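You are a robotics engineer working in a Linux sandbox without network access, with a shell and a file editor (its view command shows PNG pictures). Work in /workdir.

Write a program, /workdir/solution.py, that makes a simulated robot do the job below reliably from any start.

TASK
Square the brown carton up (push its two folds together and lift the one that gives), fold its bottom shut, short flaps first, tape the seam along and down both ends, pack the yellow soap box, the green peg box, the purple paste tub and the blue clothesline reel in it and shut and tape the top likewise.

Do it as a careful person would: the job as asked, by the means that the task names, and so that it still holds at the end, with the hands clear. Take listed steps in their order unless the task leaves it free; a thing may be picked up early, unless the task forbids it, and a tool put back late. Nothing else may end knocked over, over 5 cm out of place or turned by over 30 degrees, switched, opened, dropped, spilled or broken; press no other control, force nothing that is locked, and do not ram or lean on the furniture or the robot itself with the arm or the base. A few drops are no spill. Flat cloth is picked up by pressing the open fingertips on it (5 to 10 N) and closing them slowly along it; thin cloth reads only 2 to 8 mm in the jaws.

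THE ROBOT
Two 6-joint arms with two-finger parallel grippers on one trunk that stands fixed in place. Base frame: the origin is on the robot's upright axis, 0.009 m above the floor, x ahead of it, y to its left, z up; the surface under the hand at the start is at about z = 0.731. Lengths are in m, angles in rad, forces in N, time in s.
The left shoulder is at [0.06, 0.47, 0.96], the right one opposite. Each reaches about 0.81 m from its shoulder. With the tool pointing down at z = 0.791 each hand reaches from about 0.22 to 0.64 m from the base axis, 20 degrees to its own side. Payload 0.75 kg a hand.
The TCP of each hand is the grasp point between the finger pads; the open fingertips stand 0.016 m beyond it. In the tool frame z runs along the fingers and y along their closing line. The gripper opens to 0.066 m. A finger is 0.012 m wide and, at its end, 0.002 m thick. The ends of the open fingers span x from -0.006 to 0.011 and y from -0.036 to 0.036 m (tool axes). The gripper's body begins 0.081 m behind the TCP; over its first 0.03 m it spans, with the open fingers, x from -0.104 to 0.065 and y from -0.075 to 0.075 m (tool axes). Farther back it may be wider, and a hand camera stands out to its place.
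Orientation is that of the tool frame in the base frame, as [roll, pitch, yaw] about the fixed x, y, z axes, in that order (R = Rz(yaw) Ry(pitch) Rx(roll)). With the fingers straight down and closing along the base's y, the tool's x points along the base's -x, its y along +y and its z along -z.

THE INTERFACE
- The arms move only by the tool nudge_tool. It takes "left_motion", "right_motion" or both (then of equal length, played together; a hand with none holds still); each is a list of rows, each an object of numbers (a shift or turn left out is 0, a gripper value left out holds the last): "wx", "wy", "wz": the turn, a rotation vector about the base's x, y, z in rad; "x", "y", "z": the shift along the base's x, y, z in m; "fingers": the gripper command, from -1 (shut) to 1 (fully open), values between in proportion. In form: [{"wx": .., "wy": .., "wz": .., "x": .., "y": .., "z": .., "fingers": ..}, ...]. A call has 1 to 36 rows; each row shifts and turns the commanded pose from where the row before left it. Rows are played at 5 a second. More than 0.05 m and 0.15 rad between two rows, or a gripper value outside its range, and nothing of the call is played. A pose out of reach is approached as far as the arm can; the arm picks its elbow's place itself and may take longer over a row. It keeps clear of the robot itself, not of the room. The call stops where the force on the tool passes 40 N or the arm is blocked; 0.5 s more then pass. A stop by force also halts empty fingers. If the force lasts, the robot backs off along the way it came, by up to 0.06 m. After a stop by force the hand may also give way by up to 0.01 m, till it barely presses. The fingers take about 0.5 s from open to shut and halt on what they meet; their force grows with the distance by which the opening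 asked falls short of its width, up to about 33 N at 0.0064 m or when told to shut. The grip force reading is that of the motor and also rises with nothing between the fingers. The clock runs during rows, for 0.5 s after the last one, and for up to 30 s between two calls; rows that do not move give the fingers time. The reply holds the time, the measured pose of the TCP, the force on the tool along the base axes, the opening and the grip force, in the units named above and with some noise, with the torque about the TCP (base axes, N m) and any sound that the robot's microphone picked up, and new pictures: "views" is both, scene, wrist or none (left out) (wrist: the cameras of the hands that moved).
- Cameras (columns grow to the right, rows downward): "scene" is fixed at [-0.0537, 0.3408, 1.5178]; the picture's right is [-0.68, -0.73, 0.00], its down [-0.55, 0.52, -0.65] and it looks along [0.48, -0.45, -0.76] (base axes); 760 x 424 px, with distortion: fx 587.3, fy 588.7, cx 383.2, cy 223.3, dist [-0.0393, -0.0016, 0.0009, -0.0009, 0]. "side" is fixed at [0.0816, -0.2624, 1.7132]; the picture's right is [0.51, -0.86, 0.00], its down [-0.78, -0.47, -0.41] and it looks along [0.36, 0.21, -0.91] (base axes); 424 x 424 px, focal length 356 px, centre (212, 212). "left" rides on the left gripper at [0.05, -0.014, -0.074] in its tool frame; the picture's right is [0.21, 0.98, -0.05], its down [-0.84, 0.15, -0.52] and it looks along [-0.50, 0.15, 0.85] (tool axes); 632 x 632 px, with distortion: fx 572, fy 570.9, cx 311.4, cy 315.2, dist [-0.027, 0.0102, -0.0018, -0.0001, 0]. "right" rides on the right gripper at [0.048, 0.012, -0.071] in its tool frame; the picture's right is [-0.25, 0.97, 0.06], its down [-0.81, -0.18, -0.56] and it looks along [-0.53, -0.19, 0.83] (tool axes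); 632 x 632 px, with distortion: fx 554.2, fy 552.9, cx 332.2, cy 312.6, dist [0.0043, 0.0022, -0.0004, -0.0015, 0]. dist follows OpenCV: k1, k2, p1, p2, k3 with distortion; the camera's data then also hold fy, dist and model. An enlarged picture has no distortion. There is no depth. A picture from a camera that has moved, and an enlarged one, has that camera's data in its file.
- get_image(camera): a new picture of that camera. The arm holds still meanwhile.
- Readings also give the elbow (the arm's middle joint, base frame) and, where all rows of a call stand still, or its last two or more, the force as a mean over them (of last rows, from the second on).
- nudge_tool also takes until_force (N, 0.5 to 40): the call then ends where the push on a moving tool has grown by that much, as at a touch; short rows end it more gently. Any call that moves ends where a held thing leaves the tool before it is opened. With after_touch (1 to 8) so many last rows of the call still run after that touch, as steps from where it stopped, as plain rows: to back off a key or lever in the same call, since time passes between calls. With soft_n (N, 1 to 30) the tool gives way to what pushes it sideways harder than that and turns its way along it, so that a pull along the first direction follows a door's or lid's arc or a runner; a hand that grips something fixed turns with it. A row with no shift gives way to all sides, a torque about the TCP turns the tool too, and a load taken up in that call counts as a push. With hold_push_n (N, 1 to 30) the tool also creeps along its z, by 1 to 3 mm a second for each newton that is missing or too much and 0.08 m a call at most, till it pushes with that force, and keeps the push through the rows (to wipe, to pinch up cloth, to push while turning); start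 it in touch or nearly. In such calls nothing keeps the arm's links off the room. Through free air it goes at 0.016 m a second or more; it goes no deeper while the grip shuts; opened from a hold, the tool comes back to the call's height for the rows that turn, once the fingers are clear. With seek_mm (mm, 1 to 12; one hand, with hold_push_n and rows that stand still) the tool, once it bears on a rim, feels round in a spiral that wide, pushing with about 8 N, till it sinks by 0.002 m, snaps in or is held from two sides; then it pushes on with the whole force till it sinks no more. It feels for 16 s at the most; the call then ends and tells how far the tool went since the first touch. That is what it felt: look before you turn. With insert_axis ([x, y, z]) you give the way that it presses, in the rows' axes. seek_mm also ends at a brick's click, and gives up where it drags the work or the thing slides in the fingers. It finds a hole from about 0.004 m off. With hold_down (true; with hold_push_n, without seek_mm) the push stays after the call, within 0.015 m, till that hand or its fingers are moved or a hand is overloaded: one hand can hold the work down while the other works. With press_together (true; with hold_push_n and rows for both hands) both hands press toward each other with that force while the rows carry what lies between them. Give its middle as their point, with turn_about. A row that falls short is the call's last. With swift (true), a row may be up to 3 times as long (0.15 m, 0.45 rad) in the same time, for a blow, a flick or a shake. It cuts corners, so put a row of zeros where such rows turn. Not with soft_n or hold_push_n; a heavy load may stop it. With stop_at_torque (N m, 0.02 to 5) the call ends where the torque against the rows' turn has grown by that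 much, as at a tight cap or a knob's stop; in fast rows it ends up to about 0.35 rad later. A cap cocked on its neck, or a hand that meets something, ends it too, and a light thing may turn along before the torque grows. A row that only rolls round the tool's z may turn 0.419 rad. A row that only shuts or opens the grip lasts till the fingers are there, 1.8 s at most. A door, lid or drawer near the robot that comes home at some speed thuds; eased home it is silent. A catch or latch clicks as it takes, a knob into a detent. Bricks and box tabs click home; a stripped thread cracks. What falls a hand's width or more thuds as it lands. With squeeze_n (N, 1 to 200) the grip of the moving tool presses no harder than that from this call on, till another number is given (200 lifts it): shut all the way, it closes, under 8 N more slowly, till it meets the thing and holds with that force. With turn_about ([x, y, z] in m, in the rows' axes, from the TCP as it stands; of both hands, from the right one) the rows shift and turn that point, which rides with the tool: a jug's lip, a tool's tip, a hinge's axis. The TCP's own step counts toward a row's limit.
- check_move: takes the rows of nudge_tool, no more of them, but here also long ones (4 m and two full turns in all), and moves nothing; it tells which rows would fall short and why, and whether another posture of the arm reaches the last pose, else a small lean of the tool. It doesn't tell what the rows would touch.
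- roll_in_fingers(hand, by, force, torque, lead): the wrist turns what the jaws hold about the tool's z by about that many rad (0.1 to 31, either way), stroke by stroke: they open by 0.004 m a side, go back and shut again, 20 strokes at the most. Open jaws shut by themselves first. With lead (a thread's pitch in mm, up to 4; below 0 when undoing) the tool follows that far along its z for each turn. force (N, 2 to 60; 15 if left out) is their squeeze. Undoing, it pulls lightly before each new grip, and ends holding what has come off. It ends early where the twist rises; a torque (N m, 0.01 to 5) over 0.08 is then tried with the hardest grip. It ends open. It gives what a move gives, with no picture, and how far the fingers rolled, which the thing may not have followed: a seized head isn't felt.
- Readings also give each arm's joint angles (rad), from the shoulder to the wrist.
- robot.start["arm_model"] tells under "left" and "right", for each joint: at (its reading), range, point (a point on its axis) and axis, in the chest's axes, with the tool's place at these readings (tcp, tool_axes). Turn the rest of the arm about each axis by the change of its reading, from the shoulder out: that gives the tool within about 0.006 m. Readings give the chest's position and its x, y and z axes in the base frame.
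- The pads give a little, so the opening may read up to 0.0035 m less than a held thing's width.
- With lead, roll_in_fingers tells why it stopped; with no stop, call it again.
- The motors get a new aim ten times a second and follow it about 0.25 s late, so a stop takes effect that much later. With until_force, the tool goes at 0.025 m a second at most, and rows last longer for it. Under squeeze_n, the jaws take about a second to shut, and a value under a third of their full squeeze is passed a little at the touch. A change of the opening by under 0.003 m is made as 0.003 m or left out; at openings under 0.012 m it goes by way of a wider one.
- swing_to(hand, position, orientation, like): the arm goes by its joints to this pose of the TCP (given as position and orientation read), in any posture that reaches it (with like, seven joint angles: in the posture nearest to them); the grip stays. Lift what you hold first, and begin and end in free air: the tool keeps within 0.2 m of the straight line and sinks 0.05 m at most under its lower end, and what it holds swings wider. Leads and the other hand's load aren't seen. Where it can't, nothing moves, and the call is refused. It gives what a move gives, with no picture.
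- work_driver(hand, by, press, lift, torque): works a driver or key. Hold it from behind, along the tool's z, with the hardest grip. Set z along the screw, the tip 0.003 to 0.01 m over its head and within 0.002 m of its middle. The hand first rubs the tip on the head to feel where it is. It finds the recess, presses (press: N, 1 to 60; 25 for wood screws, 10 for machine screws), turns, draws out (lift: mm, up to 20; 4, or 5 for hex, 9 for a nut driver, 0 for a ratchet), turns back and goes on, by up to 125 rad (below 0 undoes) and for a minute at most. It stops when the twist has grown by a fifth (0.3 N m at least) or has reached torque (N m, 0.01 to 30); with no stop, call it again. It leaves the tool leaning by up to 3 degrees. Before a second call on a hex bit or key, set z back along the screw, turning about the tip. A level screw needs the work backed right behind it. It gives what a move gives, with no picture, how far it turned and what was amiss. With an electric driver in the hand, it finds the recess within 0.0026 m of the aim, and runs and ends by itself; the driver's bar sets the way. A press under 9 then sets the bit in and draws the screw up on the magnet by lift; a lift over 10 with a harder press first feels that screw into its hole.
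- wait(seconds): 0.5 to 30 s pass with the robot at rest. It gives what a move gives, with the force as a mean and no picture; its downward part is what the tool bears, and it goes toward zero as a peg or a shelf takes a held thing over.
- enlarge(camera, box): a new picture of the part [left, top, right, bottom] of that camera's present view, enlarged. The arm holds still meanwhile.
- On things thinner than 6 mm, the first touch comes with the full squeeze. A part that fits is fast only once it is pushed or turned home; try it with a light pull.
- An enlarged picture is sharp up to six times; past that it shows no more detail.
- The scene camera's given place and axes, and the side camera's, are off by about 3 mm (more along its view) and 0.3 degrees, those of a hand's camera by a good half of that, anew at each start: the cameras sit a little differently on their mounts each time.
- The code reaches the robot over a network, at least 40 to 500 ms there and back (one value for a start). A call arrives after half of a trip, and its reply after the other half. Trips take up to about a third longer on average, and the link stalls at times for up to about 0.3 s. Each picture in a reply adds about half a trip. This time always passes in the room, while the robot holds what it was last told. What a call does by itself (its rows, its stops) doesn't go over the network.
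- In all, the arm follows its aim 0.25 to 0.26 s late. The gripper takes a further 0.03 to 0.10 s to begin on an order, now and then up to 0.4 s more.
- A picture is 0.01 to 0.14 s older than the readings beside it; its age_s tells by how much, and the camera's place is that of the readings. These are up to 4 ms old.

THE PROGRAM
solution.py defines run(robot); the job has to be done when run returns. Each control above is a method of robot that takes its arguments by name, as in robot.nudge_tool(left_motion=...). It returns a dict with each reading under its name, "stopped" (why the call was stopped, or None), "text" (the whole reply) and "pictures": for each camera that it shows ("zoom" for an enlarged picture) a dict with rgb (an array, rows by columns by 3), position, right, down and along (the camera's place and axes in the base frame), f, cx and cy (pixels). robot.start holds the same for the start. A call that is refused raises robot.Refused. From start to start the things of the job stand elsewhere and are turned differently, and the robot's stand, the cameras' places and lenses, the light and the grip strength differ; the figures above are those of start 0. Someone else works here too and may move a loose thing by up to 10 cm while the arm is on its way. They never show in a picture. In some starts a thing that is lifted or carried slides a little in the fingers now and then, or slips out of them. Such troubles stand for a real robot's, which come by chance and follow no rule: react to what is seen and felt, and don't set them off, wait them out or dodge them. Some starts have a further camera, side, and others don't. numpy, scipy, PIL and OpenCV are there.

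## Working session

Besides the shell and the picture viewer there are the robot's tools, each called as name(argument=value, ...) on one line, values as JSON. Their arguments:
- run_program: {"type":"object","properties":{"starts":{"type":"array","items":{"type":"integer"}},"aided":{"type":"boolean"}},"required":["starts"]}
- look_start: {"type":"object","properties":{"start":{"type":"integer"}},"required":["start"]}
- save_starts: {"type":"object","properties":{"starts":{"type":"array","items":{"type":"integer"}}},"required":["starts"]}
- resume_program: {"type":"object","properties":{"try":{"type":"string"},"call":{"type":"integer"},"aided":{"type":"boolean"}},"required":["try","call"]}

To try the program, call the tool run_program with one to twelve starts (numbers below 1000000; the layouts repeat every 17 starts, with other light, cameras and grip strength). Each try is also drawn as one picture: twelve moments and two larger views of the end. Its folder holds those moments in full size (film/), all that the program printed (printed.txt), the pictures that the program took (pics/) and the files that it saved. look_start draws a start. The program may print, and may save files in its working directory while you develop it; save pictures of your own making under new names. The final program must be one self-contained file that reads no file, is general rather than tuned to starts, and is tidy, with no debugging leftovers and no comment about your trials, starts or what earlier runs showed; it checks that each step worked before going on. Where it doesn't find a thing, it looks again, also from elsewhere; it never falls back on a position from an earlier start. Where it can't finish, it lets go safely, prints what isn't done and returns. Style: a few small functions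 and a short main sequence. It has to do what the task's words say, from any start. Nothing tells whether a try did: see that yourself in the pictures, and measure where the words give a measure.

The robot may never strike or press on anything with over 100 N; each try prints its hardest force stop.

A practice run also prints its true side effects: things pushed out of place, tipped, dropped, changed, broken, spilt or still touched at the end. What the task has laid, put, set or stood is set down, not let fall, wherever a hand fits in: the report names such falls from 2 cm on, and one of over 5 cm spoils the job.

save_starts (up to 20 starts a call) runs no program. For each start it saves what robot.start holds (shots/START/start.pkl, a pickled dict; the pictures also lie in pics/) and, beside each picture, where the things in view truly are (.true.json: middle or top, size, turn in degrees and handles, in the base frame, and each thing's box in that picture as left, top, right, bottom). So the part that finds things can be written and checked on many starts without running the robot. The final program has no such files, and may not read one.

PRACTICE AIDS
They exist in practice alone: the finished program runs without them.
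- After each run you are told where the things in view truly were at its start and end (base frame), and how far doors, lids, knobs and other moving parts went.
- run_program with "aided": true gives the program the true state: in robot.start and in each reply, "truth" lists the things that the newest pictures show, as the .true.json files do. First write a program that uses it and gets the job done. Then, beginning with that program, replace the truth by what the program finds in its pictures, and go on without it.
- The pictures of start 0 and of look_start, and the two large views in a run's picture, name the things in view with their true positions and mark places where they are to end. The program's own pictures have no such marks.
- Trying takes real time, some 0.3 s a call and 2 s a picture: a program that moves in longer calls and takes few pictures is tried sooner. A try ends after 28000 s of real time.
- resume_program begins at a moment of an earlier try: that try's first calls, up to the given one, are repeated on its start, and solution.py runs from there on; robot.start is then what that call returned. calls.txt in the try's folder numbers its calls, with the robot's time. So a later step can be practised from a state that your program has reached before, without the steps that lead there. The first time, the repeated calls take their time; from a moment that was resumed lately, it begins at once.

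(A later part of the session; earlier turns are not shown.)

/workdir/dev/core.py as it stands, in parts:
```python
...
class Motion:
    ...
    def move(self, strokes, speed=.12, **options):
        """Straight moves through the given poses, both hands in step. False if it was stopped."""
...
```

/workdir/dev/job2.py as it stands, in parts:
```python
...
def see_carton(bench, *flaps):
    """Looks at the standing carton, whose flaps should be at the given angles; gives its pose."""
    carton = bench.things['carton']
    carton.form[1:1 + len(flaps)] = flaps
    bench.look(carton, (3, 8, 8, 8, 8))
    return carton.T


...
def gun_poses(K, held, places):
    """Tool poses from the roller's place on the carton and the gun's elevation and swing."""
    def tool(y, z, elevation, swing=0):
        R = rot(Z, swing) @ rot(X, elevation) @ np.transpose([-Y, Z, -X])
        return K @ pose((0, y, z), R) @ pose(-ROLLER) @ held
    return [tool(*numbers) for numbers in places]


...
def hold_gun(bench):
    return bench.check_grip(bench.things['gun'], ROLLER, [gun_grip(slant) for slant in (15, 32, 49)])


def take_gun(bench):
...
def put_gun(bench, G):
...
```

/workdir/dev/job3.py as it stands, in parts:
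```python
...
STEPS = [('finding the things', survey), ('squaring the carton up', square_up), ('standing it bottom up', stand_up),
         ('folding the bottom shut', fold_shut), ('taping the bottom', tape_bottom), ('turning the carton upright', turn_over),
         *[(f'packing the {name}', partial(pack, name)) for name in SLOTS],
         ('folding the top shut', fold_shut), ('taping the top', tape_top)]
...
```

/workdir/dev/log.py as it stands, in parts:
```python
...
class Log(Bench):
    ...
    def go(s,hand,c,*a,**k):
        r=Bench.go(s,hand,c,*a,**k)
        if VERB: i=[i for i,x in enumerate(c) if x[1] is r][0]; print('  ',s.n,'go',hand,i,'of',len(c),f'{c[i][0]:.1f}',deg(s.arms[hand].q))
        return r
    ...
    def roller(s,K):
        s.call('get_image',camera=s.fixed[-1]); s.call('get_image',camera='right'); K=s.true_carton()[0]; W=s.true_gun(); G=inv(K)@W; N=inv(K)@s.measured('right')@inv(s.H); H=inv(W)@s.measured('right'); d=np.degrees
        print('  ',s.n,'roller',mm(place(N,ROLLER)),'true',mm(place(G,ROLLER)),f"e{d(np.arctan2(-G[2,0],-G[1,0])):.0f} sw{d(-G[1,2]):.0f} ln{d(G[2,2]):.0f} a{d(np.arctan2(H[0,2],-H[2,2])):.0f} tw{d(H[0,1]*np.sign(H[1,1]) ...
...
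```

resume_program(try="098_start32", call=297, aided=true)

```text
start 32: the program ran to its end; ended at 827 s after 173 calls; force stops 0; side effects: parcel back bottom is still touched; parcel front bottom is still touched; picture: runs/099_start32/film.png
truly, at the start (base frame, m): brown carton middle [0.375, -0.163, 0.741], turned -93.0 degrees; yellow soap box middle [0.276, 0.077, 0.768], turned 104.0 degrees; brown carton inside top [0.33, -0.161, 0.828], turned -93.0 degrees; green peg box middle [0.362, 0.127, 0.77], turned -40.0 degrees; purple paste tub middle [0.457, 0.09, 0.77], turned 47.0 degrees; blue clothesline reel middle [0.4, 0.178, 0.771], turned -71.0 degrees; goods board middle [0.36, 0.12, 0.746], turned -68.0 degrees; brown carton left bottom flap middle [0.287, -0.124, 0.748], turned to 0.0 degrees (shut 90.0, open 0.0); brown carton left wall middle [0.377, -0.128, 0.748], turned to 2.0 degrees (shut 90.0, open 0.0); brown carton front bottom flap middle [0.281, -0.159, 0.741], turned to 0.0 degrees (shut 90.0, open 0.0); brown carton left top flap middle [0.467, -0.133, 0.748], turned to 0.0 degrees (shut 90.0, open 0.0); brown carton front top flap middle [0.469, -0.168, 0.741], turned to 0.0 degrees (shut 90.0, open 0.0); brown carton back bottom flap middle [0.273, -0.328, 0.751], turned to 0.0 degrees (shut 90.0, open 0.0); brown carton back wall middle [0.366, -0.333, 0.751], turned to 178.0 degrees (shut 90.0, open 0.0); brown carton back top flap middle [0.46, -0.338, 0.751], turned to 0.0 degrees (shut 90.0, open 0.0); carton leaflet middle [0.694, -0.122, 0.872], turned -87.0 degrees
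truly, at the end (base frame, m): brown carton middle [0.264, -0.273, 0.876], turned -71.0 degrees; yellow soap box middle [0.276, 0.077, 0.768], turned 104.0 degrees; brown carton inside top [0.346, -0.245, 0.921], turned -71.0 degrees; green peg box middle [0.362, 0.127, 0.77], turned -40.0 degrees; purple paste tub middle [0.457, 0.09, 0.77], turned 47.0 degrees; blue clothesline reel middle [0.4, 0.178, 0.771], turned -71.0 degrees; brown carton left bottom flap middle [0.32, -0.174, 0.923], turned to 90.0 degrees (shut 90.0, open 0.0); brown carton left wall middle [0.308, -0.133, 0.876], turned to 87.7 degrees (shut 90.0, open 0.0); brown carton front bottom flap middle [0.304, -0.259, 0.926], turned to 90.3 degrees (shut 90.0, open 0.0); brown carton back bottom flap middle [0.389, -0.237, 0.926], turned to 90.3 degrees (shut 90.0, open 0.0); red tape gun middle [0.43, -0.553, 0.768], turned 49.0 degrees; brown carton back wall middle [0.43, -0.224, 0.876], turned to 92.3 degrees (shut 90.0, open 0.0); brown carton left top flap middle [0.308, -0.133, 0.786], turned to 0.0 degrees (shut 90.0, open 0.0); brown carton right bottom flap middle [0.373, -0.322, 0.92], turned to 94.0 degrees (shut 90.0, open 0.0); brown carton front top flap middle [0.265, -0.272, 0.782], turned to 1.7 degrees (shut 90.0, open 0.0); brown carton right wall middle [0.386, -0.364, 0.876], turned to 87.7 degrees (shut 90.0, open 0.0)
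truly, parts that move: brown carton left bottom flap turns from 90 (shut) to 0 (open) degrees: 0 at the start, 0 to 93.9 on the way, 90 at the end; brown carton left wall turns from 90 (shut) to 0 (open) degrees: 2 at the start, 2 to 134.7 on the way, 87.7 at the end; brown carton front bottom flap turns from 90 (shut) to 0 (open) degrees: 0 at the start, 0 to 90.3 on the way, 90.3 at the end; brown carton left top flap turns from 90 (shut) to 0 (open) degrees: 0 at the start, 0 to 0 on the way, 0 at the end; brown carton front top flap turns from 90 (shut) to 0 (open) degrees: 0 at the start, -0.1 to 1.8 on the way, 1.7 at the end; brown carton back bottom flap turns from 90 (shut) to 0 (open) degrees: 0 at the start, -11.9 to 90.3 on the way, 90.3 at the end; brown carton back wall turns from 90 (shut) to 0 (open) degrees: 178 at the start, 45.3 to 178 on the way, 92.3 at the end; brown carton back top flap turns from 90 (shut) to 0 (open) degrees: 0 at the start, -0.6 to 2.2 on the way, 0.4 at the end
```

```bash
cd /workdir; dev/l 099 | sed 's/ roller//; s/ true //; s/  */ /g'
```

```text
303 gun q0.79 (372 -643)49 err (-4 5 2)(-5 3 2)
314 held(42 -2 -11)a34 w22 gun q0.71 (464 -533)49 err (-10 6 0)(-2 7 1)
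318 held(43 -2 -12)a34 w22 gun q0.72 (465 -532)49 err (-9 6 2)(-2 8 2)
325 held(42 0 -8)a33 w22 gun q0.56 (441 -527)-162 err (-5 4 4)(-7 7 3)
329 carton q0.96 (343 -246)18 err (-4 3 1) r(0 0 0) -2/-2 90/90 90/90 95/90 94/94
332 (-5 -158 -26)(-2 -165 -31) e114 sw2 ln-1 a34 tw0 rl1 w21.9 F[ 6.2 0.5 -1.7]
|-138 336 (-3 -128 -8)(0 -138 -13) e114 sw2 ln-1 a34 tw0 rl1 w21.9 F[ 1.9 2.7 -3. ]
|-130 340 (-3 -122 -9)(2 -138 -19) e112 sw1 ln-1 a34 tw3 rl0 w22.4 F[ 1.1 2.7 0.2]
|-122 344 (-4 -116 -9)(-1 -138 -23) e109 sw3 ln-2 a34 tw5 rl2 w23.1 F[ 3.9 4. -2.6]
|-114 348 (-3 -106 -8)(-4 -138 -28) e106 sw5 ln-1 a33 tw8 rl4 w23.9 F[1.3 2.4 1. ]
|r -106 352 (-3 -101 -9)(-11 -139 -31) e104 sw9 ln-1 a31 tw10 rl8 w24.3 F[ 1.2 3.9 -2.1]
r |-98 356 (-4 -94 -9)(-17 -141 -33) e102 sw13 ln0 a30 tw12 rl11 w24.9 F[ 6.1 5. -4.7]
359 (-1 -133 -9)(12 -145 -21) e112 sw2 ln-6 a38 tw2 rl4 w22.2 F[0.3 0.2 0.9]
362 (-3 -168 33)(10 -183 20) e112 sw2 ln-6 a38 tw2 rl4 w22.1 F[ 1.9 1.1 -3.6]
366 held(43 -1 -8)a36 w22 gun q0.60 (436 -532)-161 err (0 3 7)(-12 5 6)
[367] snap 371 held(39 -1 -10)a38 w22 gun q0.65 (411 -460)-162 err (-3 5 5)(-9 7 6)
375 carton q0.97 (344 -246)18 err (-3 3 1) r(0 0 0) -2/-2 90/90 90/90 96/90 94/94
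378 (0 -159 -24)(5 -165 -30) e94 sw1 ln-2 a40 tw0 rl1 w21.9 F[ 2.8 1. 0.8]
r |-138 382 (-1 -128 -8)(5 -138 -15) e94 sw2 ln-2 a40 tw2 rl1 w22.0 F[0.2 1.5 -2.7]
|-130 386 (-2 -122 -7)(2 -138 -16) e92 sw6 ln-3 a40 tw4 rl6 w22.3 F[ 0.9 2.6 -3. ]
|-122 390 (-1 -115 -8)(8 -137 -17) e91 sw1 ln-3 a41 tw5 rl1 w22.8 F[ 1. 2.8 -3. ]
|-114 394 (0 -109 -7)(8 -138 -18) e88 sw2 ln-3 a41 tw7 rl2 w23.2 F[ 1.4 2.9 -4.6]
|-106 398 (0 -105 -9)(-4 -139 -19) e87 sw6 ln0 a38 tw8 rl5 w23.4 F[ 1.5 3.4 -4.1]
|-98 402 (0 -98 -11)(-11 -138 -21) e86 sw8 ln2 a36 tw10 rl8 w24.2 F[ 0.2 3.5 -2.9]
405 (0 -133 -9)(13 -144 -18) e93 sw5 ln-6 a44 tw2 rl6 w21.9 F[-1.4 0.9 2.1]
408 (-1 -169 33)(11 -179 23) e93 sw7 ln-6 a44 tw1 rl7 w21.9 F[0.9 0.5 -1.4]
412 held(37 -2 -10)a42 w22 gun q0.55 (413 -461)-161 err (0 4 7)(-12 5 3)
[413] snap 417 held(37 -3 -8)a33 w22 gun q0.15 (460 -578)-165 err (1 -1 2)(-16 14 16)
421 carton q0.92 (344 -246)18 err (-3 3 1) r(0 0 0) -2/-2 90/90 90/90 95/90 94/94
424 (-5 -158 -29)(7 -174 -48) e123 sw-1 ln-3 a36 tw-1 rl0 w21.9 F[ 2.9 0.5 0.5]
|-138 428 (-4 -124 -8)(6 -140 -28) e125 sw0 ln-3 a36 tw0 rl1 w21.9 F[ 0.8 0.3 0.1]
|-130 432 (-2 -118 -8)(8 -137 -30) e123 sw0 ln-3 a36 tw1 rl0 w21.9 F[-1.3 0.4 0.9]
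|-122 436 (-4 -111 -10)(3 -138 -39) e120 sw1 ln-3 a35 tw3 rl2 w22.2 F[0.3 1.6 0.1]
|-114 440 (-5 -105 -9)(-2 -138 -44) e118 sw5 ln-4 a35 tw6 rl5 w22.6 F[ 2.5 2.5 -1.7]
|-106 444 (-3 -101 -11)(-7 -138 -48) e116 sw6 ln-3 a33 tw7 rl6 w23.0 F[1. 3. 0.3]
|-98 448 (-3 -94 -11)(-14 -138 -51) e114 sw9 ln-2 a31 tw9 rl7 w23.8 F[ 0.5 4.2 0.8]
451 (-1 -134 -9)(-13 -168 -44) e117 sw9 ln-3 a31 tw6 rl8 w22.2 F[ 1.5 1.1 -2.3]
454 (-2 -168 32)(-12 -201 -1) e118 sw7 ln-2 a31 tw5 rl6 w22.2 F[ 1.3 0.2 0.6]
458 held(35 -1 -11)a30 w22 gun q0.68 (452 -568)-156 err (-3 2 4)(-9 4 4)
465 held(34 -5 -11)a38 w22 gun q0.47 (461 -536)50 err (-21 1 4)(7 17 4)
== 470 done: exp
```

```bash
cd /workdir/dev; cat > e2.py <<'E'
from log import *
from job3 import *
def exp(b):
    take_gun(b); K=b.things['carton'].T
    for e in (115,95):
        for _ in range(2):
            held=hold_gun(b); b.go('right',[(0,gun_poses(K,held,[(-.17,.03,e),(-.16,-.03,e)]))])
        K=see_carton(b); mv=lambda y,z,v=.12,**k: b.move(dict(right=gun_poses(K,held,[(y,z,e)])),v,**k)
        for speed,y in ((.07,-.116),(.11,-.116),(.17,-.116),(.17,-.122),(.17,-.108)):
            print(e,speed,y,end=': ')
            for z in (-.045,-.025,-.005):
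                mv(y-.033,z); print('<',end=''); mv(y,z,speed); print('>',end='')
                if z>-.01: b.roller(K)
                mv(y-.033,z)
            mv(-.2,.02); mv(-.16,-.02); print()
    put_gun(b,b.things['gun'].home)
STEPS[4]=('exp',exp)
E
```

```text
(no output)
```

resume_program(try="098_start32", call=297, aided=true)

```text
start 32: the program ran to its end; ended at 863 s after 191 calls; force stops 0; side effects: parcel back bottom is still touched; parcel front bottom is still touched; picture: runs/100_start32/film.png
truly, at the start (base frame, m): brown carton middle [0.375, -0.163, 0.741], turned -93.0 degrees; yellow soap box middle [0.276, 0.077, 0.768], turned 104.0 degrees; brown carton inside top [0.33, -0.161, 0.828], turned -93.0 degrees; green peg box middle [0.362, 0.127, 0.77], turned -40.0 degrees; purple paste tub middle [0.457, 0.09, 0.77], turned 47.0 degrees; blue clothesline reel middle [0.4, 0.178, 0.771], turned -71.0 degrees; goods board middle [0.36, 0.12, 0.746], turned -68.0 degrees; brown carton left bottom flap middle [0.287, -0.124, 0.748], turned to 0.0 degrees (shut 90.0, open 0.0); brown carton left wall middle [0.377, -0.128, 0.748], turned to 2.0 degrees (shut 90.0, open 0.0); brown carton front bottom flap middle [0.281, -0.159, 0.741], turned to 0.0 degrees (shut 90.0, open 0.0); brown carton left top flap middle [0.467, -0.133, 0.748], turned to 0.0 degrees (shut 90.0, open 0.0); brown carton front top flap middle [0.469, -0.168, 0.741], turned to 0.0 degrees (shut 90.0, open 0.0); brown carton back bottom flap middle [0.273, -0.328, 0.751], turned to 0.0 degrees (shut 90.0, open 0.0); brown carton back wall middle [0.366, -0.333, 0.751], turned to 178.0 degrees (shut 90.0, open 0.0); brown carton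 back top flap middle [0.46, -0.338, 0.751], turned to 0.0 degrees (shut 90.0, open 0.0); carton leaflet middle [0.694, -0.122, 0.872], turned -87.0 degrees
truly, at the end (base frame, m): brown carton middle [0.269, -0.263, 0.876], turned -67.0 degrees; yellow soap box middle [0.276, 0.077, 0.768], turned 104.0 degrees; brown carton inside top [0.349, -0.23, 0.921], turned -67.0 degrees; green peg box middle [0.362, 0.127, 0.77], turned -40.0 degrees; purple paste tub middle [0.457, 0.09, 0.77], turned 47.0 degrees; blue clothesline reel middle [0.4, 0.178, 0.771], turned -71.0 degrees; brown carton left bottom flap middle [0.318, -0.161, 0.923], turned to 90.0 degrees (shut 90.0, open 0.0); brown carton front bottom flap middle [0.309, -0.247, 0.926], turned to 90.3 degrees (shut 90.0, open 0.0); brown carton left wall middle [0.303, -0.12, 0.876], turned to 87.9 degrees (shut 90.0, open 0.0); brown carton back bottom flap middle [0.391, -0.219, 0.926], turned to 90.3 degrees (shut 90.0, open 0.0); red tape gun middle [0.433, -0.551, 0.768], turned 48.0 degrees; brown carton back wall middle [0.431, -0.202, 0.876], turned to 92.1 degrees (shut 90.0, open 0.0); brown carton right bottom flap middle [0.382, -0.305, 0.92], turned to 93.7 degrees (shut 90.0, open 0.0); brown carton left top flap middle [0.303, -0.12, 0.786], turned to 0.0 degrees (shut 90.0, open 0.0); brown carton front top flap middle [0.27, -0.263, 0.782], turned to 1.5 degrees (shut 90.0, open 0.0); brown carton right wall middle [0.397, -0.345, 0.876], turned to 87.9 degrees (shut 90.0, open 0.0)
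truly, parts that move: brown carton left bottom flap turns from 90 (shut) to 0 (open) degrees: 0 at the start, 0 to 90 on the way, 90 at the end; brown carton left wall turns from 90 (shut) to 0 (open) degrees: 2 at the start, 2 to 87.9 on the way, 87.9 at the end; brown carton front bottom flap turns from 90 (shut) to 0 (open) degrees: 0 at the start, 0 to 90.3 on the way, 90.3 at the end; brown carton left top flap turns from 90 (shut) to 0 (open) degrees: 0 at the start, 0 to 0 on the way, 0 at the end; brown carton front top flap turns from 90 (shut) to 0 (open) degrees: 0 at the start, 0 to 1.8 on the way, 1.5 at the end; brown carton back bottom flap turns from 90 (shut) to 0 (open) degrees: 0 at the start, 0 to 90.3 on the way, 90.3 at the end; brown carton back wall turns from 90 (shut) to 0 (open) degrees: 178 at the start, 92.1 to 178 on the way, 92.1 at the end; brown carton back top flap turns from 90 (shut) to 0 (open) degrees: 0 at the start, 0 to 0 on the way, 0 at the end
```

```bash
cd /workdir; dev/l 100 | sed 's/ roller//; s/ true //; s/  */ /g'
```

```text
303 gun q0.79 (371 -643)49 err (-5 5 2)(-5 3 2)
314 held(41 -3 -12)a35 w22 gun q0.71 (466 -530)49 err (-9 7 1)(-4 7 0)
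318 held(42 -2 -12)a35 w22 gun q0.71 (466 -531)49 err (-9 6 2)(-4 8 1)
325 held(41 -1 -7)a34 w22 gun q0.62 (443 -527)-163 err (-3 4 3)(-9 7 5)
329 carton q0.96 (343 -246)18 err (-3 3 1) r(0 0 0) -2/-2 90/90 90/90 95/90 94/94
115 0.07 0.116: <><r ><> 339 (-1 -124 -2)(10 -137 -11) e111 sw0 ln-4 a37 tw1 rl1 w22.0 F[ 4.3 3.8 -2.7]

115 0.11 0.116: <[344] snap ><><> 352 (-3 -125 -4)(9 -138 -15) e110 sw-1 ln-5 a38 tw1 rl1 w22.0 F[ 0.1 3.3 0.9]

115 0.17 0.116: <><r ><r > 365 (-10 -125 -2)(5 -138 -14) e111 sw-3 ln-5 a39 tw1 rl0 w22.0 F[ 3.2 2.5 -2.6]

115 0.17 0.122: [369] snap <><><> 378 (-10 -127 -2)(5 -137 -12) e112 sw-3 ln-5 a39 tw0 rl0 w21.9 F[ 1.8 0.8 -1. ]

115 0.17 0.108: <><><> 391 (-9 -123 -4)(8 -138 -17) e110 sw-1 ln-7 a40 tw2 rl2 w22.1 F[ 3.8 3. -2.8]

398 held(39 -2 -6)a38 w22 gun q0.61 (435 -520)-161 err (3 2 5)(-13 7 8)
403 held(36 -4 -5)a38 w22 gun q0.58 (416 -460)-163 err (2 3 5)(-12 6 3)
407 carton q0.97 (345 -236)20 err (-3 2 1) r(0 0 0) -2/-2 94/90 90/90 96/90 94/94
95 0.07 0.116: <><><> 417 (1 -126 1)(9 -137 -6) e91 sw1 ln-5 a41 tw1 rl0 w22.0 F[ 2.5 2.1 -8.4]

95 0.11 0.116: <><><> 430 (-1 -126 0)(6 -137 -8) e91 sw4 ln-5 a41 tw1 rl3 w22.0 F[ 0.2 2.8 -2.4]

95 0.17 0.116: <><><r > 443 (-3 -126 1)(9 -137 -8) e91 sw1 ln-6 a42 tw1 rl2 w21.9 F[ 1.3 3.1 -2.5]
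[446] snap 
95 0.17 0.122: <><><> 456 (-5 -129 1)(5 -137 -9) e92 sw2 ln-6 a42 tw1 rl2 w21.7 F[ 2.4 1.7 -3.4]

95 0.17 0.108: <><><> 469 (-7 -121 1)(11 -137 -11) e90 sw-1 ln-7 a44 tw3 rl0 w22.0 F[ 2.7 3.7 -2.3]

476 held(31 -4 -3)a41 w22 gun q0.55 (421 -437)-163 err (7 4 7)(-14 3 6)
483 held(27 -5 -5)a44 w22 gun q0.60 (462 -539)48 err (-18 0 -3)(1 8 1)
== 488 done: exp
```

```bash
cd /workdir && wc -l dev/core.py dev/vision.py dev/job1.py dev/job2.py dev/job3.py && cat dev/build.py && cat dev/stub && df -h /tmp /workdir | tail -2
```

```text
  460 dev/core.py
  550 dev/vision.py
  165 dev/job1.py
  436 dev/job2.py
  219 dev/job3.py
 1830 total
import re,sys
out=['"""Squares a flat carton up, shuts and tapes its bottom, packs the goods in it, and shuts and tapes its top."""']
for f in 'core vision job1 job2 job3'.split():
    out+=[l for l in open(f'/workdir/dev/{f}.py').read().split('\n') if not re.match(r'from \w+ import \*',l) and not l.endswith('# dev')]
s=re.sub(r'\n{4,}','\n\n\n','\n'.join(out)); open(sys.argv[1] if sys.argv[1:] else '/workdir/solution.py','w').write(s); compile(s,'s','exec'); print(s.count('\n'),'lines')
#!/bin/bash
# stub LAST TRIES : dev solution.py
cat > /workdir/solution.py <<F
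import sys; sys.path.insert(0,'/workdir/dev')
from log import main
import job3
def run(robot): main(robot,job3.STEPS,${1:-None},${2:-3},${3:-0})
F
/dev/vda        252G   21G   61G  26% /
/dev/vda        252G   21G   61G  26% /
```

```bash
cd /workdir && cat dev/core.py
```

```text
from contextlib import suppress
from functools import partial
from itertools import product

import cv2
import numpy as np
from numpy.linalg import inv, norm
from scipy import ndimage
from scipy.spatial.transform import Rotation

# ---------------------------------------------------------------- geometry

X, Y, Z = np.eye(3)
NONE = np.zeros(3)
HANDS = ('left', 'right')


class Failed(Exception):
    """A step could not be done or did not work."""


def vec(*values):
    return np.array(values, float)


def unit(v):
    return np.asarray(v, float) / norm(v, axis=-1, keepdims=True)


def shorten(v, length):
    return v * length / max(length, norm(v))


def rot(axis, degrees):
    return Rotation.from_rotvec(unit(axis) * np.radians(degrees)).as_matrix()


def rotvec(R):
    return Rotation.from_matrix(R).as_rotvec()


def pose(p=(0, 0, 0), R=np.eye(3)):
    """4 x 4 transforms from positions and rotations."""
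    T = np.zeros(np.broadcast_shapes(np.shape(p)[:-1], np.shape(R)[:-2]) + (4, 4))
    T[..., :3, :3], T[..., :3, 3], T[..., 3, 3] = R, p, 1
    return T


def place(T, points):
    return np.asarray(points, float) @ T[:3, :3].T + T[:3, 3]


def aim(azimuth, down, roll=0):
    """Tool axes with the fingers toward `azimuth` and `down` degrees below level; at roll 0 its x is underneath."""
    return rot(Z, azimuth) @ rot(Y, 90 + down) @ rot(Z, roll)


def tip_at(p, R):
    """The tool pose that has the fingertips at p."""
    return pose(np.asarray(p, float) - .016 * R[:, 2], R)


def heading(T):
    return np.degrees(np.arctan2(-T[0, 1], T[1, 1]))


def level(T, height):
    """The upright pose over or under T at the given height."""
    return pose((*T[:2, 3], height), rot(Z, heading(T)))


def blend(A, B, s):
    """Poses at the fractions s of the straight way from A to B."""
    s = np.asarray(s, float)[:, None]
    turn = Rotation.from_rotvec(s * rotvec(B[:3, :3] @ A[:3, :3].T)).as_matrix()
    return pose(A[:3, 3] + s * (B[:3, 3] - A[:3, 3]), turn @ A[:3, :3])


def block(T, low, high):
    """An obstacle: the box between two corners, given in the frame T."""
    return T @ pose((vec(*low) + high) / 2), (vec(*high) - low) / 2


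def block_distance(points, blocks):
    """Signed distance from each point to the nearest block; one with only a radius and a half height is a cylinder."""
    best = np.full(points.shape[:-1], 1.)
    for T, half in blocks:
        d = np.abs((points - T[:3, 3]) @ T[:3, :3])
        d = (d if len(half) == 3 else np.stack([norm(d[..., :2], axis=-1), d[..., 2]], -1)) - half
        best = np.minimum(best, norm(np.maximum(d, 0), axis=-1) + np.minimum(d.max(-1), 0))
    return best


# ---------------------------------------------------------------- arms

UPPER, FORE, HAND, CRANK = .3058, .3, .1998, .1966
LIMITS = np.array([[-3., -1.78, .12, -3., -1.79, -3.], [3., 1.19, 3.05, 3., 2.15, 3.]])
FRICTION = vec(.005, .0085, .0085, .0016, .0025, .004)
SOFTNESS = vec(.0125, .006, .006, .0125, .0125, .035)
PALM = np.array([[x, y, -.098, .021] for x in (-.012, .012) for y in (-.056, -.02, .02, .056)]
                + [[x, y, -.09, .012] for x in (-.018, .018) for y in (-.068, .068)]
                + [[-.092, 0, -.112, .033], [-.05, 0, -.125, .025], [0, 0, -.135, .038], [0, 0, -.17, .036]])
FINGER = np.array([[0, .002, .011, .005], [0, .005, -.002, .009], [0, .007, -.02, .014],
                   [-.015, .009, -.043, .016], [.015, .009, -.043, .016], [0, .008, -.068, .02]])


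def turn_about(axis, angles):
    return Rotation.from_rotvec(np.reshape(angles, (-1, 1)) * axis).as_matrix().reshape(np.shape(angles) + (3, 3))


class Arm:
    """Kinematics, droop and outline of one arm, and where it was last sent."""

    def __init__(self, name):
        self.name = name
        self.side = 1 if name == 'left' else -1
        self.shoulder = vec(.06, .47 * self.side, .96)
        self.signs = vec(-self.side, 1, 1, -self.side, 1, -self.side)
        self.q = self.sent = self.sure = None
        self.offset, self.lead = np.zeros(6), np.zeros(6)
        self.opening, self.push, self.push_at = .066, NONE, .016 * Z
        self.load, self.mass, self.mass_at = np.zeros((0, 4)), 0., NONE

    def links(self, q):
        """Tool pose, elbow and wrist at the joint angles q."""
        base = turn_about(Z, q[..., 0])
        elbow = self.shoulder + UPPER * (base @ turn_about(Y, q[..., 1] + CRANK))[..., 2]
        fore = base @ turn_about(Y, q[..., 1] + q[..., 2])
        wrist = elbow + FORE * fore[..., 2]
        R = fore @ turn_about(Z, q[..., 3]) @ turn_about(Y, q[..., 4]) @ turn_about(Z, q[..., 5])
        return pose(wrist + HAND * R[..., 2], R), elbow, wrist

    def tool(self, q=None):
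        return self.links(self.q if q is None else q)[0]

    def postures(self, T):
        """Both wrist postures for each tool pose; NaN where it is out of reach."""
        d = T[..., :3, 3] - HAND * T[..., :3, 2] - self.shoulder
        r = norm(d, axis=-1)
        near = np.clip(r, .1, UPPER + FORE - .004)
        waist, slope = np.arctan2(d[..., 1], d[..., 0]), np.arccos(d[..., 2] / r)
        upper = slope - np.arccos((UPPER ** 2 + near ** 2 - FORE ** 2) / (2 * UPPER * near)) - CRANK
        fore = slope + np.arccos((FORE ** 2 + near ** 2 - UPPER ** 2) / (2 * FORE * near))
        M = np.swapaxes(turn_about(Z, waist) @ turn_about(Y, fore), -1, -2) @ T[..., :3, :3]
        bend = np.where(r == near, np.arccos(np.clip(M[..., 2, 2], -1, 1)), np.nan)
        return np.stack([np.stack([waist, upper, fore - upper, np.arctan2(s * M[..., 1, 2], s * M[..., 0, 2]), s * bend,
                                   np.arctan2(s * M[..., 2, 1], -s * M[..., 2, 0])], -1) for s in (1, -1)], -2)

    def trace(self, poses, q):
        """The joint path that follows the poses without a jump from q on, or None."""
        options = self.postures(poses)
        if np.isnan(options).any():
            return None
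        path = []
        for pair in options:
            steps = (pair - q + np.pi) % (2 * np.pi) - np.pi
            q = q + steps[np.argmin(np.abs(steps).sum(1))]
            path.append(q)
        path = np.array(path)
        return path if (path > LIMITS[0]).all() and (path < LIMITS[1]).all() else None

    def droop(self, q):
        """How far the soft joints yield to the weight of the arm and its load, and to its push."""
        T, elbow, wrist = self.links(q + 1e-5 * np.eye(7, 6))
        own = .027 * elbow[:, 2] + .033 * wrist[:, 2] + .007 * T[:, 2, 2]
        work = 9.81 * self.mass * T[:, 2] @ np.r_[self.mass_at, 1] + T[:, :3] @ np.r_[self.push_at, 1] @ self.push
        return ((own[6] - own[:6]) + SOFTNESS * (work[6] - work[:6])) / 1e-5

    def give(self):
        """The matrix of how far the point of push yields to a newton."""
        points = self.tool(self.q + 1e-5 * np.eye(7, 6))[:, :3] @ np.r_[self.push_at, 1]
        J = (points[:6] - points[6]).T / 1e-5
        return J * SOFTNESS @ J.T

    def strain(self, q):
        """The torque with which the load's weight would swivel it between the pads."""
        R = self.tool(q)[..., :3, :3]
        return 9.81 * self.mass * R[..., 2, :] @ np.cross(Y, self.mass_at - .01 * Z)

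    def balls(self, q, opening=None):
        """Centres and radii of balls that cover the fingers, the hand, its load and the arm."""
        half = (self.opening if opening is None else opening) / 2
        fingers = [(FINGER + [0, half, 0, 0]) * [1, s, 1, 1] for s in (1, -1)]
        local = np.vstack(fingers + [PALM, [[.052, -.013 * self.side, -.078, .016]], self.load])
        T, elbow, wrist = self.links(np.atleast_2d(q))
        centres = np.einsum('nij,kj->nki', T[:, :3, :3], local[:, :3]) + T[:, None, :3, 3]
        s = np.linspace(0, 1, 7)[:, None]
        limbs = [wrist[:, None] * (1 - s) + elbow[:, None] * s, elbow[:, None] * (1 - s[1:]) + self.shoulder * s[1:]]
        return np.concatenate([centres] + limbs, 1), np.r_[local[:, 3], np.full(11, .04), .06, .08]


def apart(a, b):
    """Least distance between two sets of balls at each point of a path."""
    return (norm(a[0][:, :, None] - b[0][:, None], axis=-1) - a[1][:, None] - b[1]).min((1, 2))


def gap(balls, blocks, other=None):
    """Least clearance, at each point of a path, from the blocks, from the own upper arm and from other balls."""
    centres, radii = balls
    own = apart((centres[:, :-13], radii[:-13]), (centres[:, -5::2], radii[-5::2])) - .04
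    least = np.minimum((block_distance(centres, blocks) - radii).min(1), own)
    return least if other is None else np.minimum(least, apart(balls, other) - .01)


def fine(strokes):
    """Cuts the hands' equally long lists of poses into short steps; also gives the indices of the corners."""
    out = {hand: [poses[0][None]] for hand, poses in strokes.items()}
    corners = [0]
    for i in range(1, len(next(iter(strokes.values())))):
        size = max(max(norm(s[i][:3, 3] - s[i - 1][:3, 3]) / .012,
                       norm(rotvec(s[i][:3, :3] @ s[i - 1][:3, :3].T)) / .06) for s in strokes.values())
        n = int(size) + 1
        for hand, s in strokes.items():
            out[hand].append(blend(s[i - 1], s[i], np.arange(1, n + 1) / n))
        corners.append(corners[-1] + n)
    return {hand: np.concatenate(parts) for hand, parts in out.items()}, corners


class Motion:
    """Plans and plays the motions of both arms."""

    def __init__(self, robot):
        self.robot = robot
        self.reply, self.heard = robot.start, ''
        self.arms = {hand: Arm(hand) for hand in HANDS}
        self.random = np.random.default_rng(0)
        for hand in HANDS:
            self.resync(hand)

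    def call(self, name, **arguments):
        reply = getattr(self.robot, name)(**arguments)
        if 'left_position' in reply:
            self.reply = reply
        self.heard += str(reply.get('heard', ''))
        return reply

    def rest(self, seconds):
        for _ in range(seconds // 20):
            self.call('wait', seconds=20)

    def reading(self, hand):
        return pose(self.reply[hand + '_position'], Rotation.from_euler('xyz', self.reply[hand + '_orientation']).as_matrix())

    def joints(self, hand):
        """The true joint angles: the readings corrected by the motors' offsets."""
        arm = self.arms[hand]
        return np.delete(self.reply[hand + '_joint angles'], 2) * arm.signs + arm.offset

    def measured(self, hand):
        return self.arms[hand].tool(self.joints(hand))

    def force(self, hand):
        return vec(*self.reply[hand + '_ft_force'])

    def width(self, hand):
        return self.reply[hand + '_grip_width']

    def tool(self, hand):
        return self.arms[hand].tool()

    def other(self, hand):
        arm = self.arms[HANDS[hand == 'left']]
        return arm.balls(arm.q)

    def resync(self, hand):
        """After a stop the arm's command is what holds it where it was measured."""
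        arm = self.arms[hand]
        arm.q, arm.lead, arm.push = self.joints(hand), np.zeros(6), NONE
        arm.sent, arm.sure = arm.tool(arm.q - arm.offset - arm.droop(arm.q)), False

    def swing(self, hand, q):
        """Sends an arm in free air outright to a nearby posture. False if that was refused or stopped."""
        arm = self.arms[hand]
        motors = q - arm.offset - arm.droop(q)
        T = arm.tool(motors)
        try:
            reply = self.call('swing_to', hand=hand, position=T[:3, 3].tolist(),
                              orientation=Rotation.from_matrix(T[:3, :3]).as_euler('xyz').tolist(),
                              like=np.insert(motors * arm.signs, 2, 0).tolist())
        except self.robot.Refused:
            return False
        arm.q, arm.sent, arm.lead, arm.sure = q, T, np.zeros(6), True
        if reply['stopped']:
            self.resync(hand)
        return arm.sure

    def play(self, paths, corners=None, speed=.2, grip=None, push=None, **options):
        """Plays equally long joint paths, leading them by the joints' droop and friction. False if it was stopped."""
        cost = 1e-6
        for hand, path in paths.items():
            T = self.arms[hand].tool(path)
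            turn = norm(rotvec(T[1:, :3, :3] @ np.swapaxes(T[:-1, :3, :3], 1, 2)), axis=1)
            shift = norm(np.diff(T[:, :3, 3], axis=0), axis=1)
            cost = np.maximum(cost, np.max([shift / min(speed / 5, .034), turn / min(speed * 1.2, .1),
                                            np.abs(np.diff(path, axis=0)).max(1) / .12], 0))
        pushes = {hand: (self.arms[hand].push, (push or {}).get(hand, self.arms[hand].push)) for hand in paths}
        cost = np.maximum(cost, max(norm(b - a) for a, b in pushes.values()) / 2.5 / len(cost))
        clock = np.r_[0, np.cumsum(cost)]
        marks = clock[[0, -1] if corners is None else corners]
        ticks = np.concatenate([np.linspace(a, b, int(b - a) + 2)[1:] for a, b in zip(marks, marks[1:])])
        for part in np.array_split(ticks, (len(ticks) + 35) // 36):
            rows = {hand + '_motion': [] for hand in paths}
            for (hand, path), tick in product(paths.items(), part):
                self.arms[hand].push = np.average(pushes[hand], 0, (clock[-1] - tick, tick))
                q = np.array([np.interp(tick, clock, joint) for joint in path.T])
                rows[hand + '_motion'].append(self.row(hand, q, (grip or {}).get(hand)))
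            reply = self.call('nudge_tool', **rows, **options)
            if reply['stopped'] or 'out of reach' in reply['text']:
                for hand in paths:
                    self.resync(hand)
                if 'left the tool' in reply['text'] and any(self.arms[hand].mass for hand in paths):
                    raise Failed('a thing has slipped out of the fingers')
                return False
        return True

    def row(self, hand, q, opening):
        """The row of nudge_tool that takes the arm on to q."""
        arm = self.arms[hand]
        arm.lead = np.clip(arm.lead + .7 * (q - arm.q), -FRICTION, FRICTION)
        T = arm.tool(q - arm.offset - arm.droop(q) + arm.lead)
        shift, turn = shorten(T[:3, 3] - arm.sent[:3, 3], .049), shorten(rotvec(T[:3, :3] @ arm.sent[:3, :3].T), .149)
        row = dict(zip(('x', 'y', 'z', 'wx', 'wy', 'wz'), map(float, np.r_[shift, turn])))
        arm.q, arm.sent = q, pose(arm.sent[:3, 3] + shift, Rotation.from_rotvec(turn).as_matrix() @ arm.sent[:3, :3])
        if opening is not None:
            arm.opening, row['fingers'] = opening, float(np.clip(opening / .033 - 1, -1, 1))
        return row

    def move(self, strokes, speed=.12, **options):
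        """Straight moves through the given poses, both hands in step. False if it was stopped."""
        count = max(map(len, strokes.values()))
        poses, corners = fine({hand: [self.tool(hand), *s] + [s[-1]] * (count - len(s)) for hand, s in strokes.items()})
        paths = {hand: self.arms[hand].trace(poses[hand], self.arms[hand].q) for hand in poses}
        if any(path is None for path in paths.values()):
            raise Failed('a pose is out of reach')
        return self.play(paths, corners, speed, **options)

    def press(self, push, **options):
        """Changes the forces with which the hands push where they stand."""
        return self.move({hand: [self.tool(hand)] for hand in push}, push=push, **options)

    def leave(self, hand, T, *shifts):
        """Ends a hand's push and moves it away by the shifts, which are given in the axes of T."""
        if self.arms[hand].push.any():
            self.press({hand: NONE})
        self.move({hand: [pose(T[:3, :3] @ shift) @ self.tool(hand) for shift in shifts]})

    def lag(self, hand):
        """From where the point of push is to where it should be."""
        at = self.arms[hand].push_at
        return place(self.tool(hand), at) - place(self.measured(hand), at)

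    def follow(self, strokes, limit=8., speed=.06, bear=NONE, **options):
        """Moves pose by pose with the force `bear`, and across it with a limited push that makes up for the lag."""
        across = np.eye(3) - np.outer(bear, bear) / max(bear @ bear, 1e-9)
        for i in range(max(map(len, strokes.values()))):
            push = {}
            for hand in strokes:
                arm = self.arms[hand]
                more = np.linalg.solve(arm.give() + .0012 * np.eye(3), across @ self.lag(hand))
                push[hand] = bear + shorten(across @ (arm.push + more), limit)
            if not self.move({hand: [s[min(i, len(s) - 1)]] for hand, s in strokes.items()}, speed, push=push, **options):
                return False
        return True

    def settle(self, hand):
        """Creeps against the joints' friction till the fingertips truly are as high as they should be."""
        height = place(self.tool(hand), .016 * Z)[2]
        for _ in range(16):
            error = height - place(self.measured(hand), .016 * Z)[2]
            print(f'{error * 1e3:.1f}', end=' ')  # dev
            if abs(error) < .0005:
                return
            self.move({hand: [pose(np.copysign(max(.6 * abs(error), .0008), error) * Z) @ self.tool(hand)]})

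    def grip(self, openings, **options):
        rows = {hand + '_motion': [self.row(hand, self.arms[hand].q, w) for _ in range(3)] for hand, w in openings.items()}
        if self.call('nudge_tool', **rows, **options)['stopped']:
            for hand in openings:
                self.arms[hand].sure = False

    def choose(self, hand, candidates, blocks, opening=None, other=None, enough=.025, from_here=False):
        """Of (cost, stroke) pairs, the stroke that the arm follows best; gives its cost, poses and joint path."""
        arm, best = self.arms[hand], (np.inf, None, None)
        for cost, stroke in sorted(candidates, key=lambda c: c[0]):
            if cost >= best[0]:
                break
            poses = fine({hand: [arm.tool()] * from_here + stroke})[0][hand]
            for q in [arm.q] if from_here else arm.postures(poses[0]):
                path = arm.trace(poses, q)
                if path is None:
                    continue
                total = (cost + 20 * max(0, .15 - np.min([path - LIMITS[0], LIMITS[1] - path]))
                         + 4 * max(0, np.abs(np.diff(path, axis=0)).max(initial=0) - .2) + .05 * np.abs(q - arm.q).max()
                         + 20 * max(0, .3 - np.abs(path[:, 4]).min())
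                         + np.interp(norm(arm.links(path)[2] - arm.shoulder, axis=1).max(), (.58, .592, .602), (0, 1.2, 5)))
                if total < best[0]:
                    total += 200 * max(0, enough - gap(arm.balls(path, opening), blocks, other).min())
                if total < best[0]:
                    best = total, stroke, path
        return best

    def swept(self, hand, poses):
        """The balls that an arm fills on its way through the poses."""
        arm = self.arms[hand]
        path = arm.trace(fine({hand: [arm.tool()] + poses})[0][hand], arm.q)
        centres, radii = arm.balls(arm.q if path is None else path[::3])
        return centres.reshape(1, -1, 3), np.tile(radii, len(centres)) - .01

    def route(self, hand, goal, blocks):
        """A joint path to the posture `goal` that keeps clear of the blocks and the other arm and spares the grip."""
        arm, other = self.arms[hand], self.other(hand)
        ends = np.array([arm.q, goal])
        spare, strains = gap(arm.balls(ends), blocks, other), np.r_[-.13, .13, arm.strain(ends)]

        def line(a, b):
            return np.linspace(a, b, int(np.max(np.abs(b - a) / vec(.03, .03, .04, .08, .08, .1))) + 2)

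        def free(a, b):
            path = line(a, b)
            if np.ptp(np.r_[strains, arm.strain(path)]) > np.ptp(strains) + .01:
                return False
            away = np.abs((path[:, None] - ends) * vec(1, 1, 1, .4, .4, .4)).max(2)
            needed = np.minimum(.03, (spare - .003 + .06 * away).min(1))
            return all((gap(arm.balls(path[k::4]), blocks, other) > needed[k::4]).all() for k in (0, 2, 1, 3) if k < len(path))

        trees = [[(arm.q,)], [(goal,)]]
        chain = (arm.q, goal) if free(arm.q, goal) else None
        for attempt in range(1500):
            if chain:
                return np.concatenate([line(a, b) for a, b in zip(chain, chain[1:])])
            grown, far = trees[attempt % 2], trees[1 - attempt % 2]
            q = ends[0] + np.repeat(self.random.random(2), 3) * (ends[1] - ends[0]) - vec(0, .3, .1, 0, 0, 0)
            q = np.clip(q + self.random.normal(size=6) * vec(.2, .2, .2, .3, .4, .3) * min(2.5, .5 + attempt / 80), *LIMITS)
            branch = min(grown, key=lambda b: norm(b[-1] - q) + .3 * len(b))
            q = next((p for p in (q, (q + 2 * branch[-1]) / 3) if free(branch[-1], p)), None)
            if q is not None:
                grown.append(branch + (q,))
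                twig = min(far, key=lambda b: norm(b[-1] - q))
                if free(q, twig[-1]):
                    chain = (grown[-1] + twig[::-1])[::-1 if attempt % 2 else 1]
        raise Failed(f'the {hand} arm finds no free way')

    def travel(self, hand, goal, blocks, speed=.2):
        """Takes the arm through free air to the posture `goal`; it swings by its joints where the wrist is straight."""
        arm = self.arms[hand]

        def cover(part):
            if abs(part[0, 4]) < .15 and all(self.swing(hand, q) for q in part[::-8][::-1]):
                return True
            return self.play({hand: np.vstack([arm.q, part[np.abs(part - arm.q).sum(1).argmin():]])}, speed=speed)

        for _ in range(3):
            path = self.route(hand, goal, blocks)
            parts = np.split(path, np.flatnonzero(np.diff(np.abs(path[:, 4]) < .15)) + 1)
            if all(map(cover, parts)) and np.abs(self.joints(hand) - goal).max() < .8:
                if not arm.sure:
                    self.swing(hand, goal)
                return
            self.resync(hand)
        raise Failed(f'the {hand} arm does not get to its place')
```

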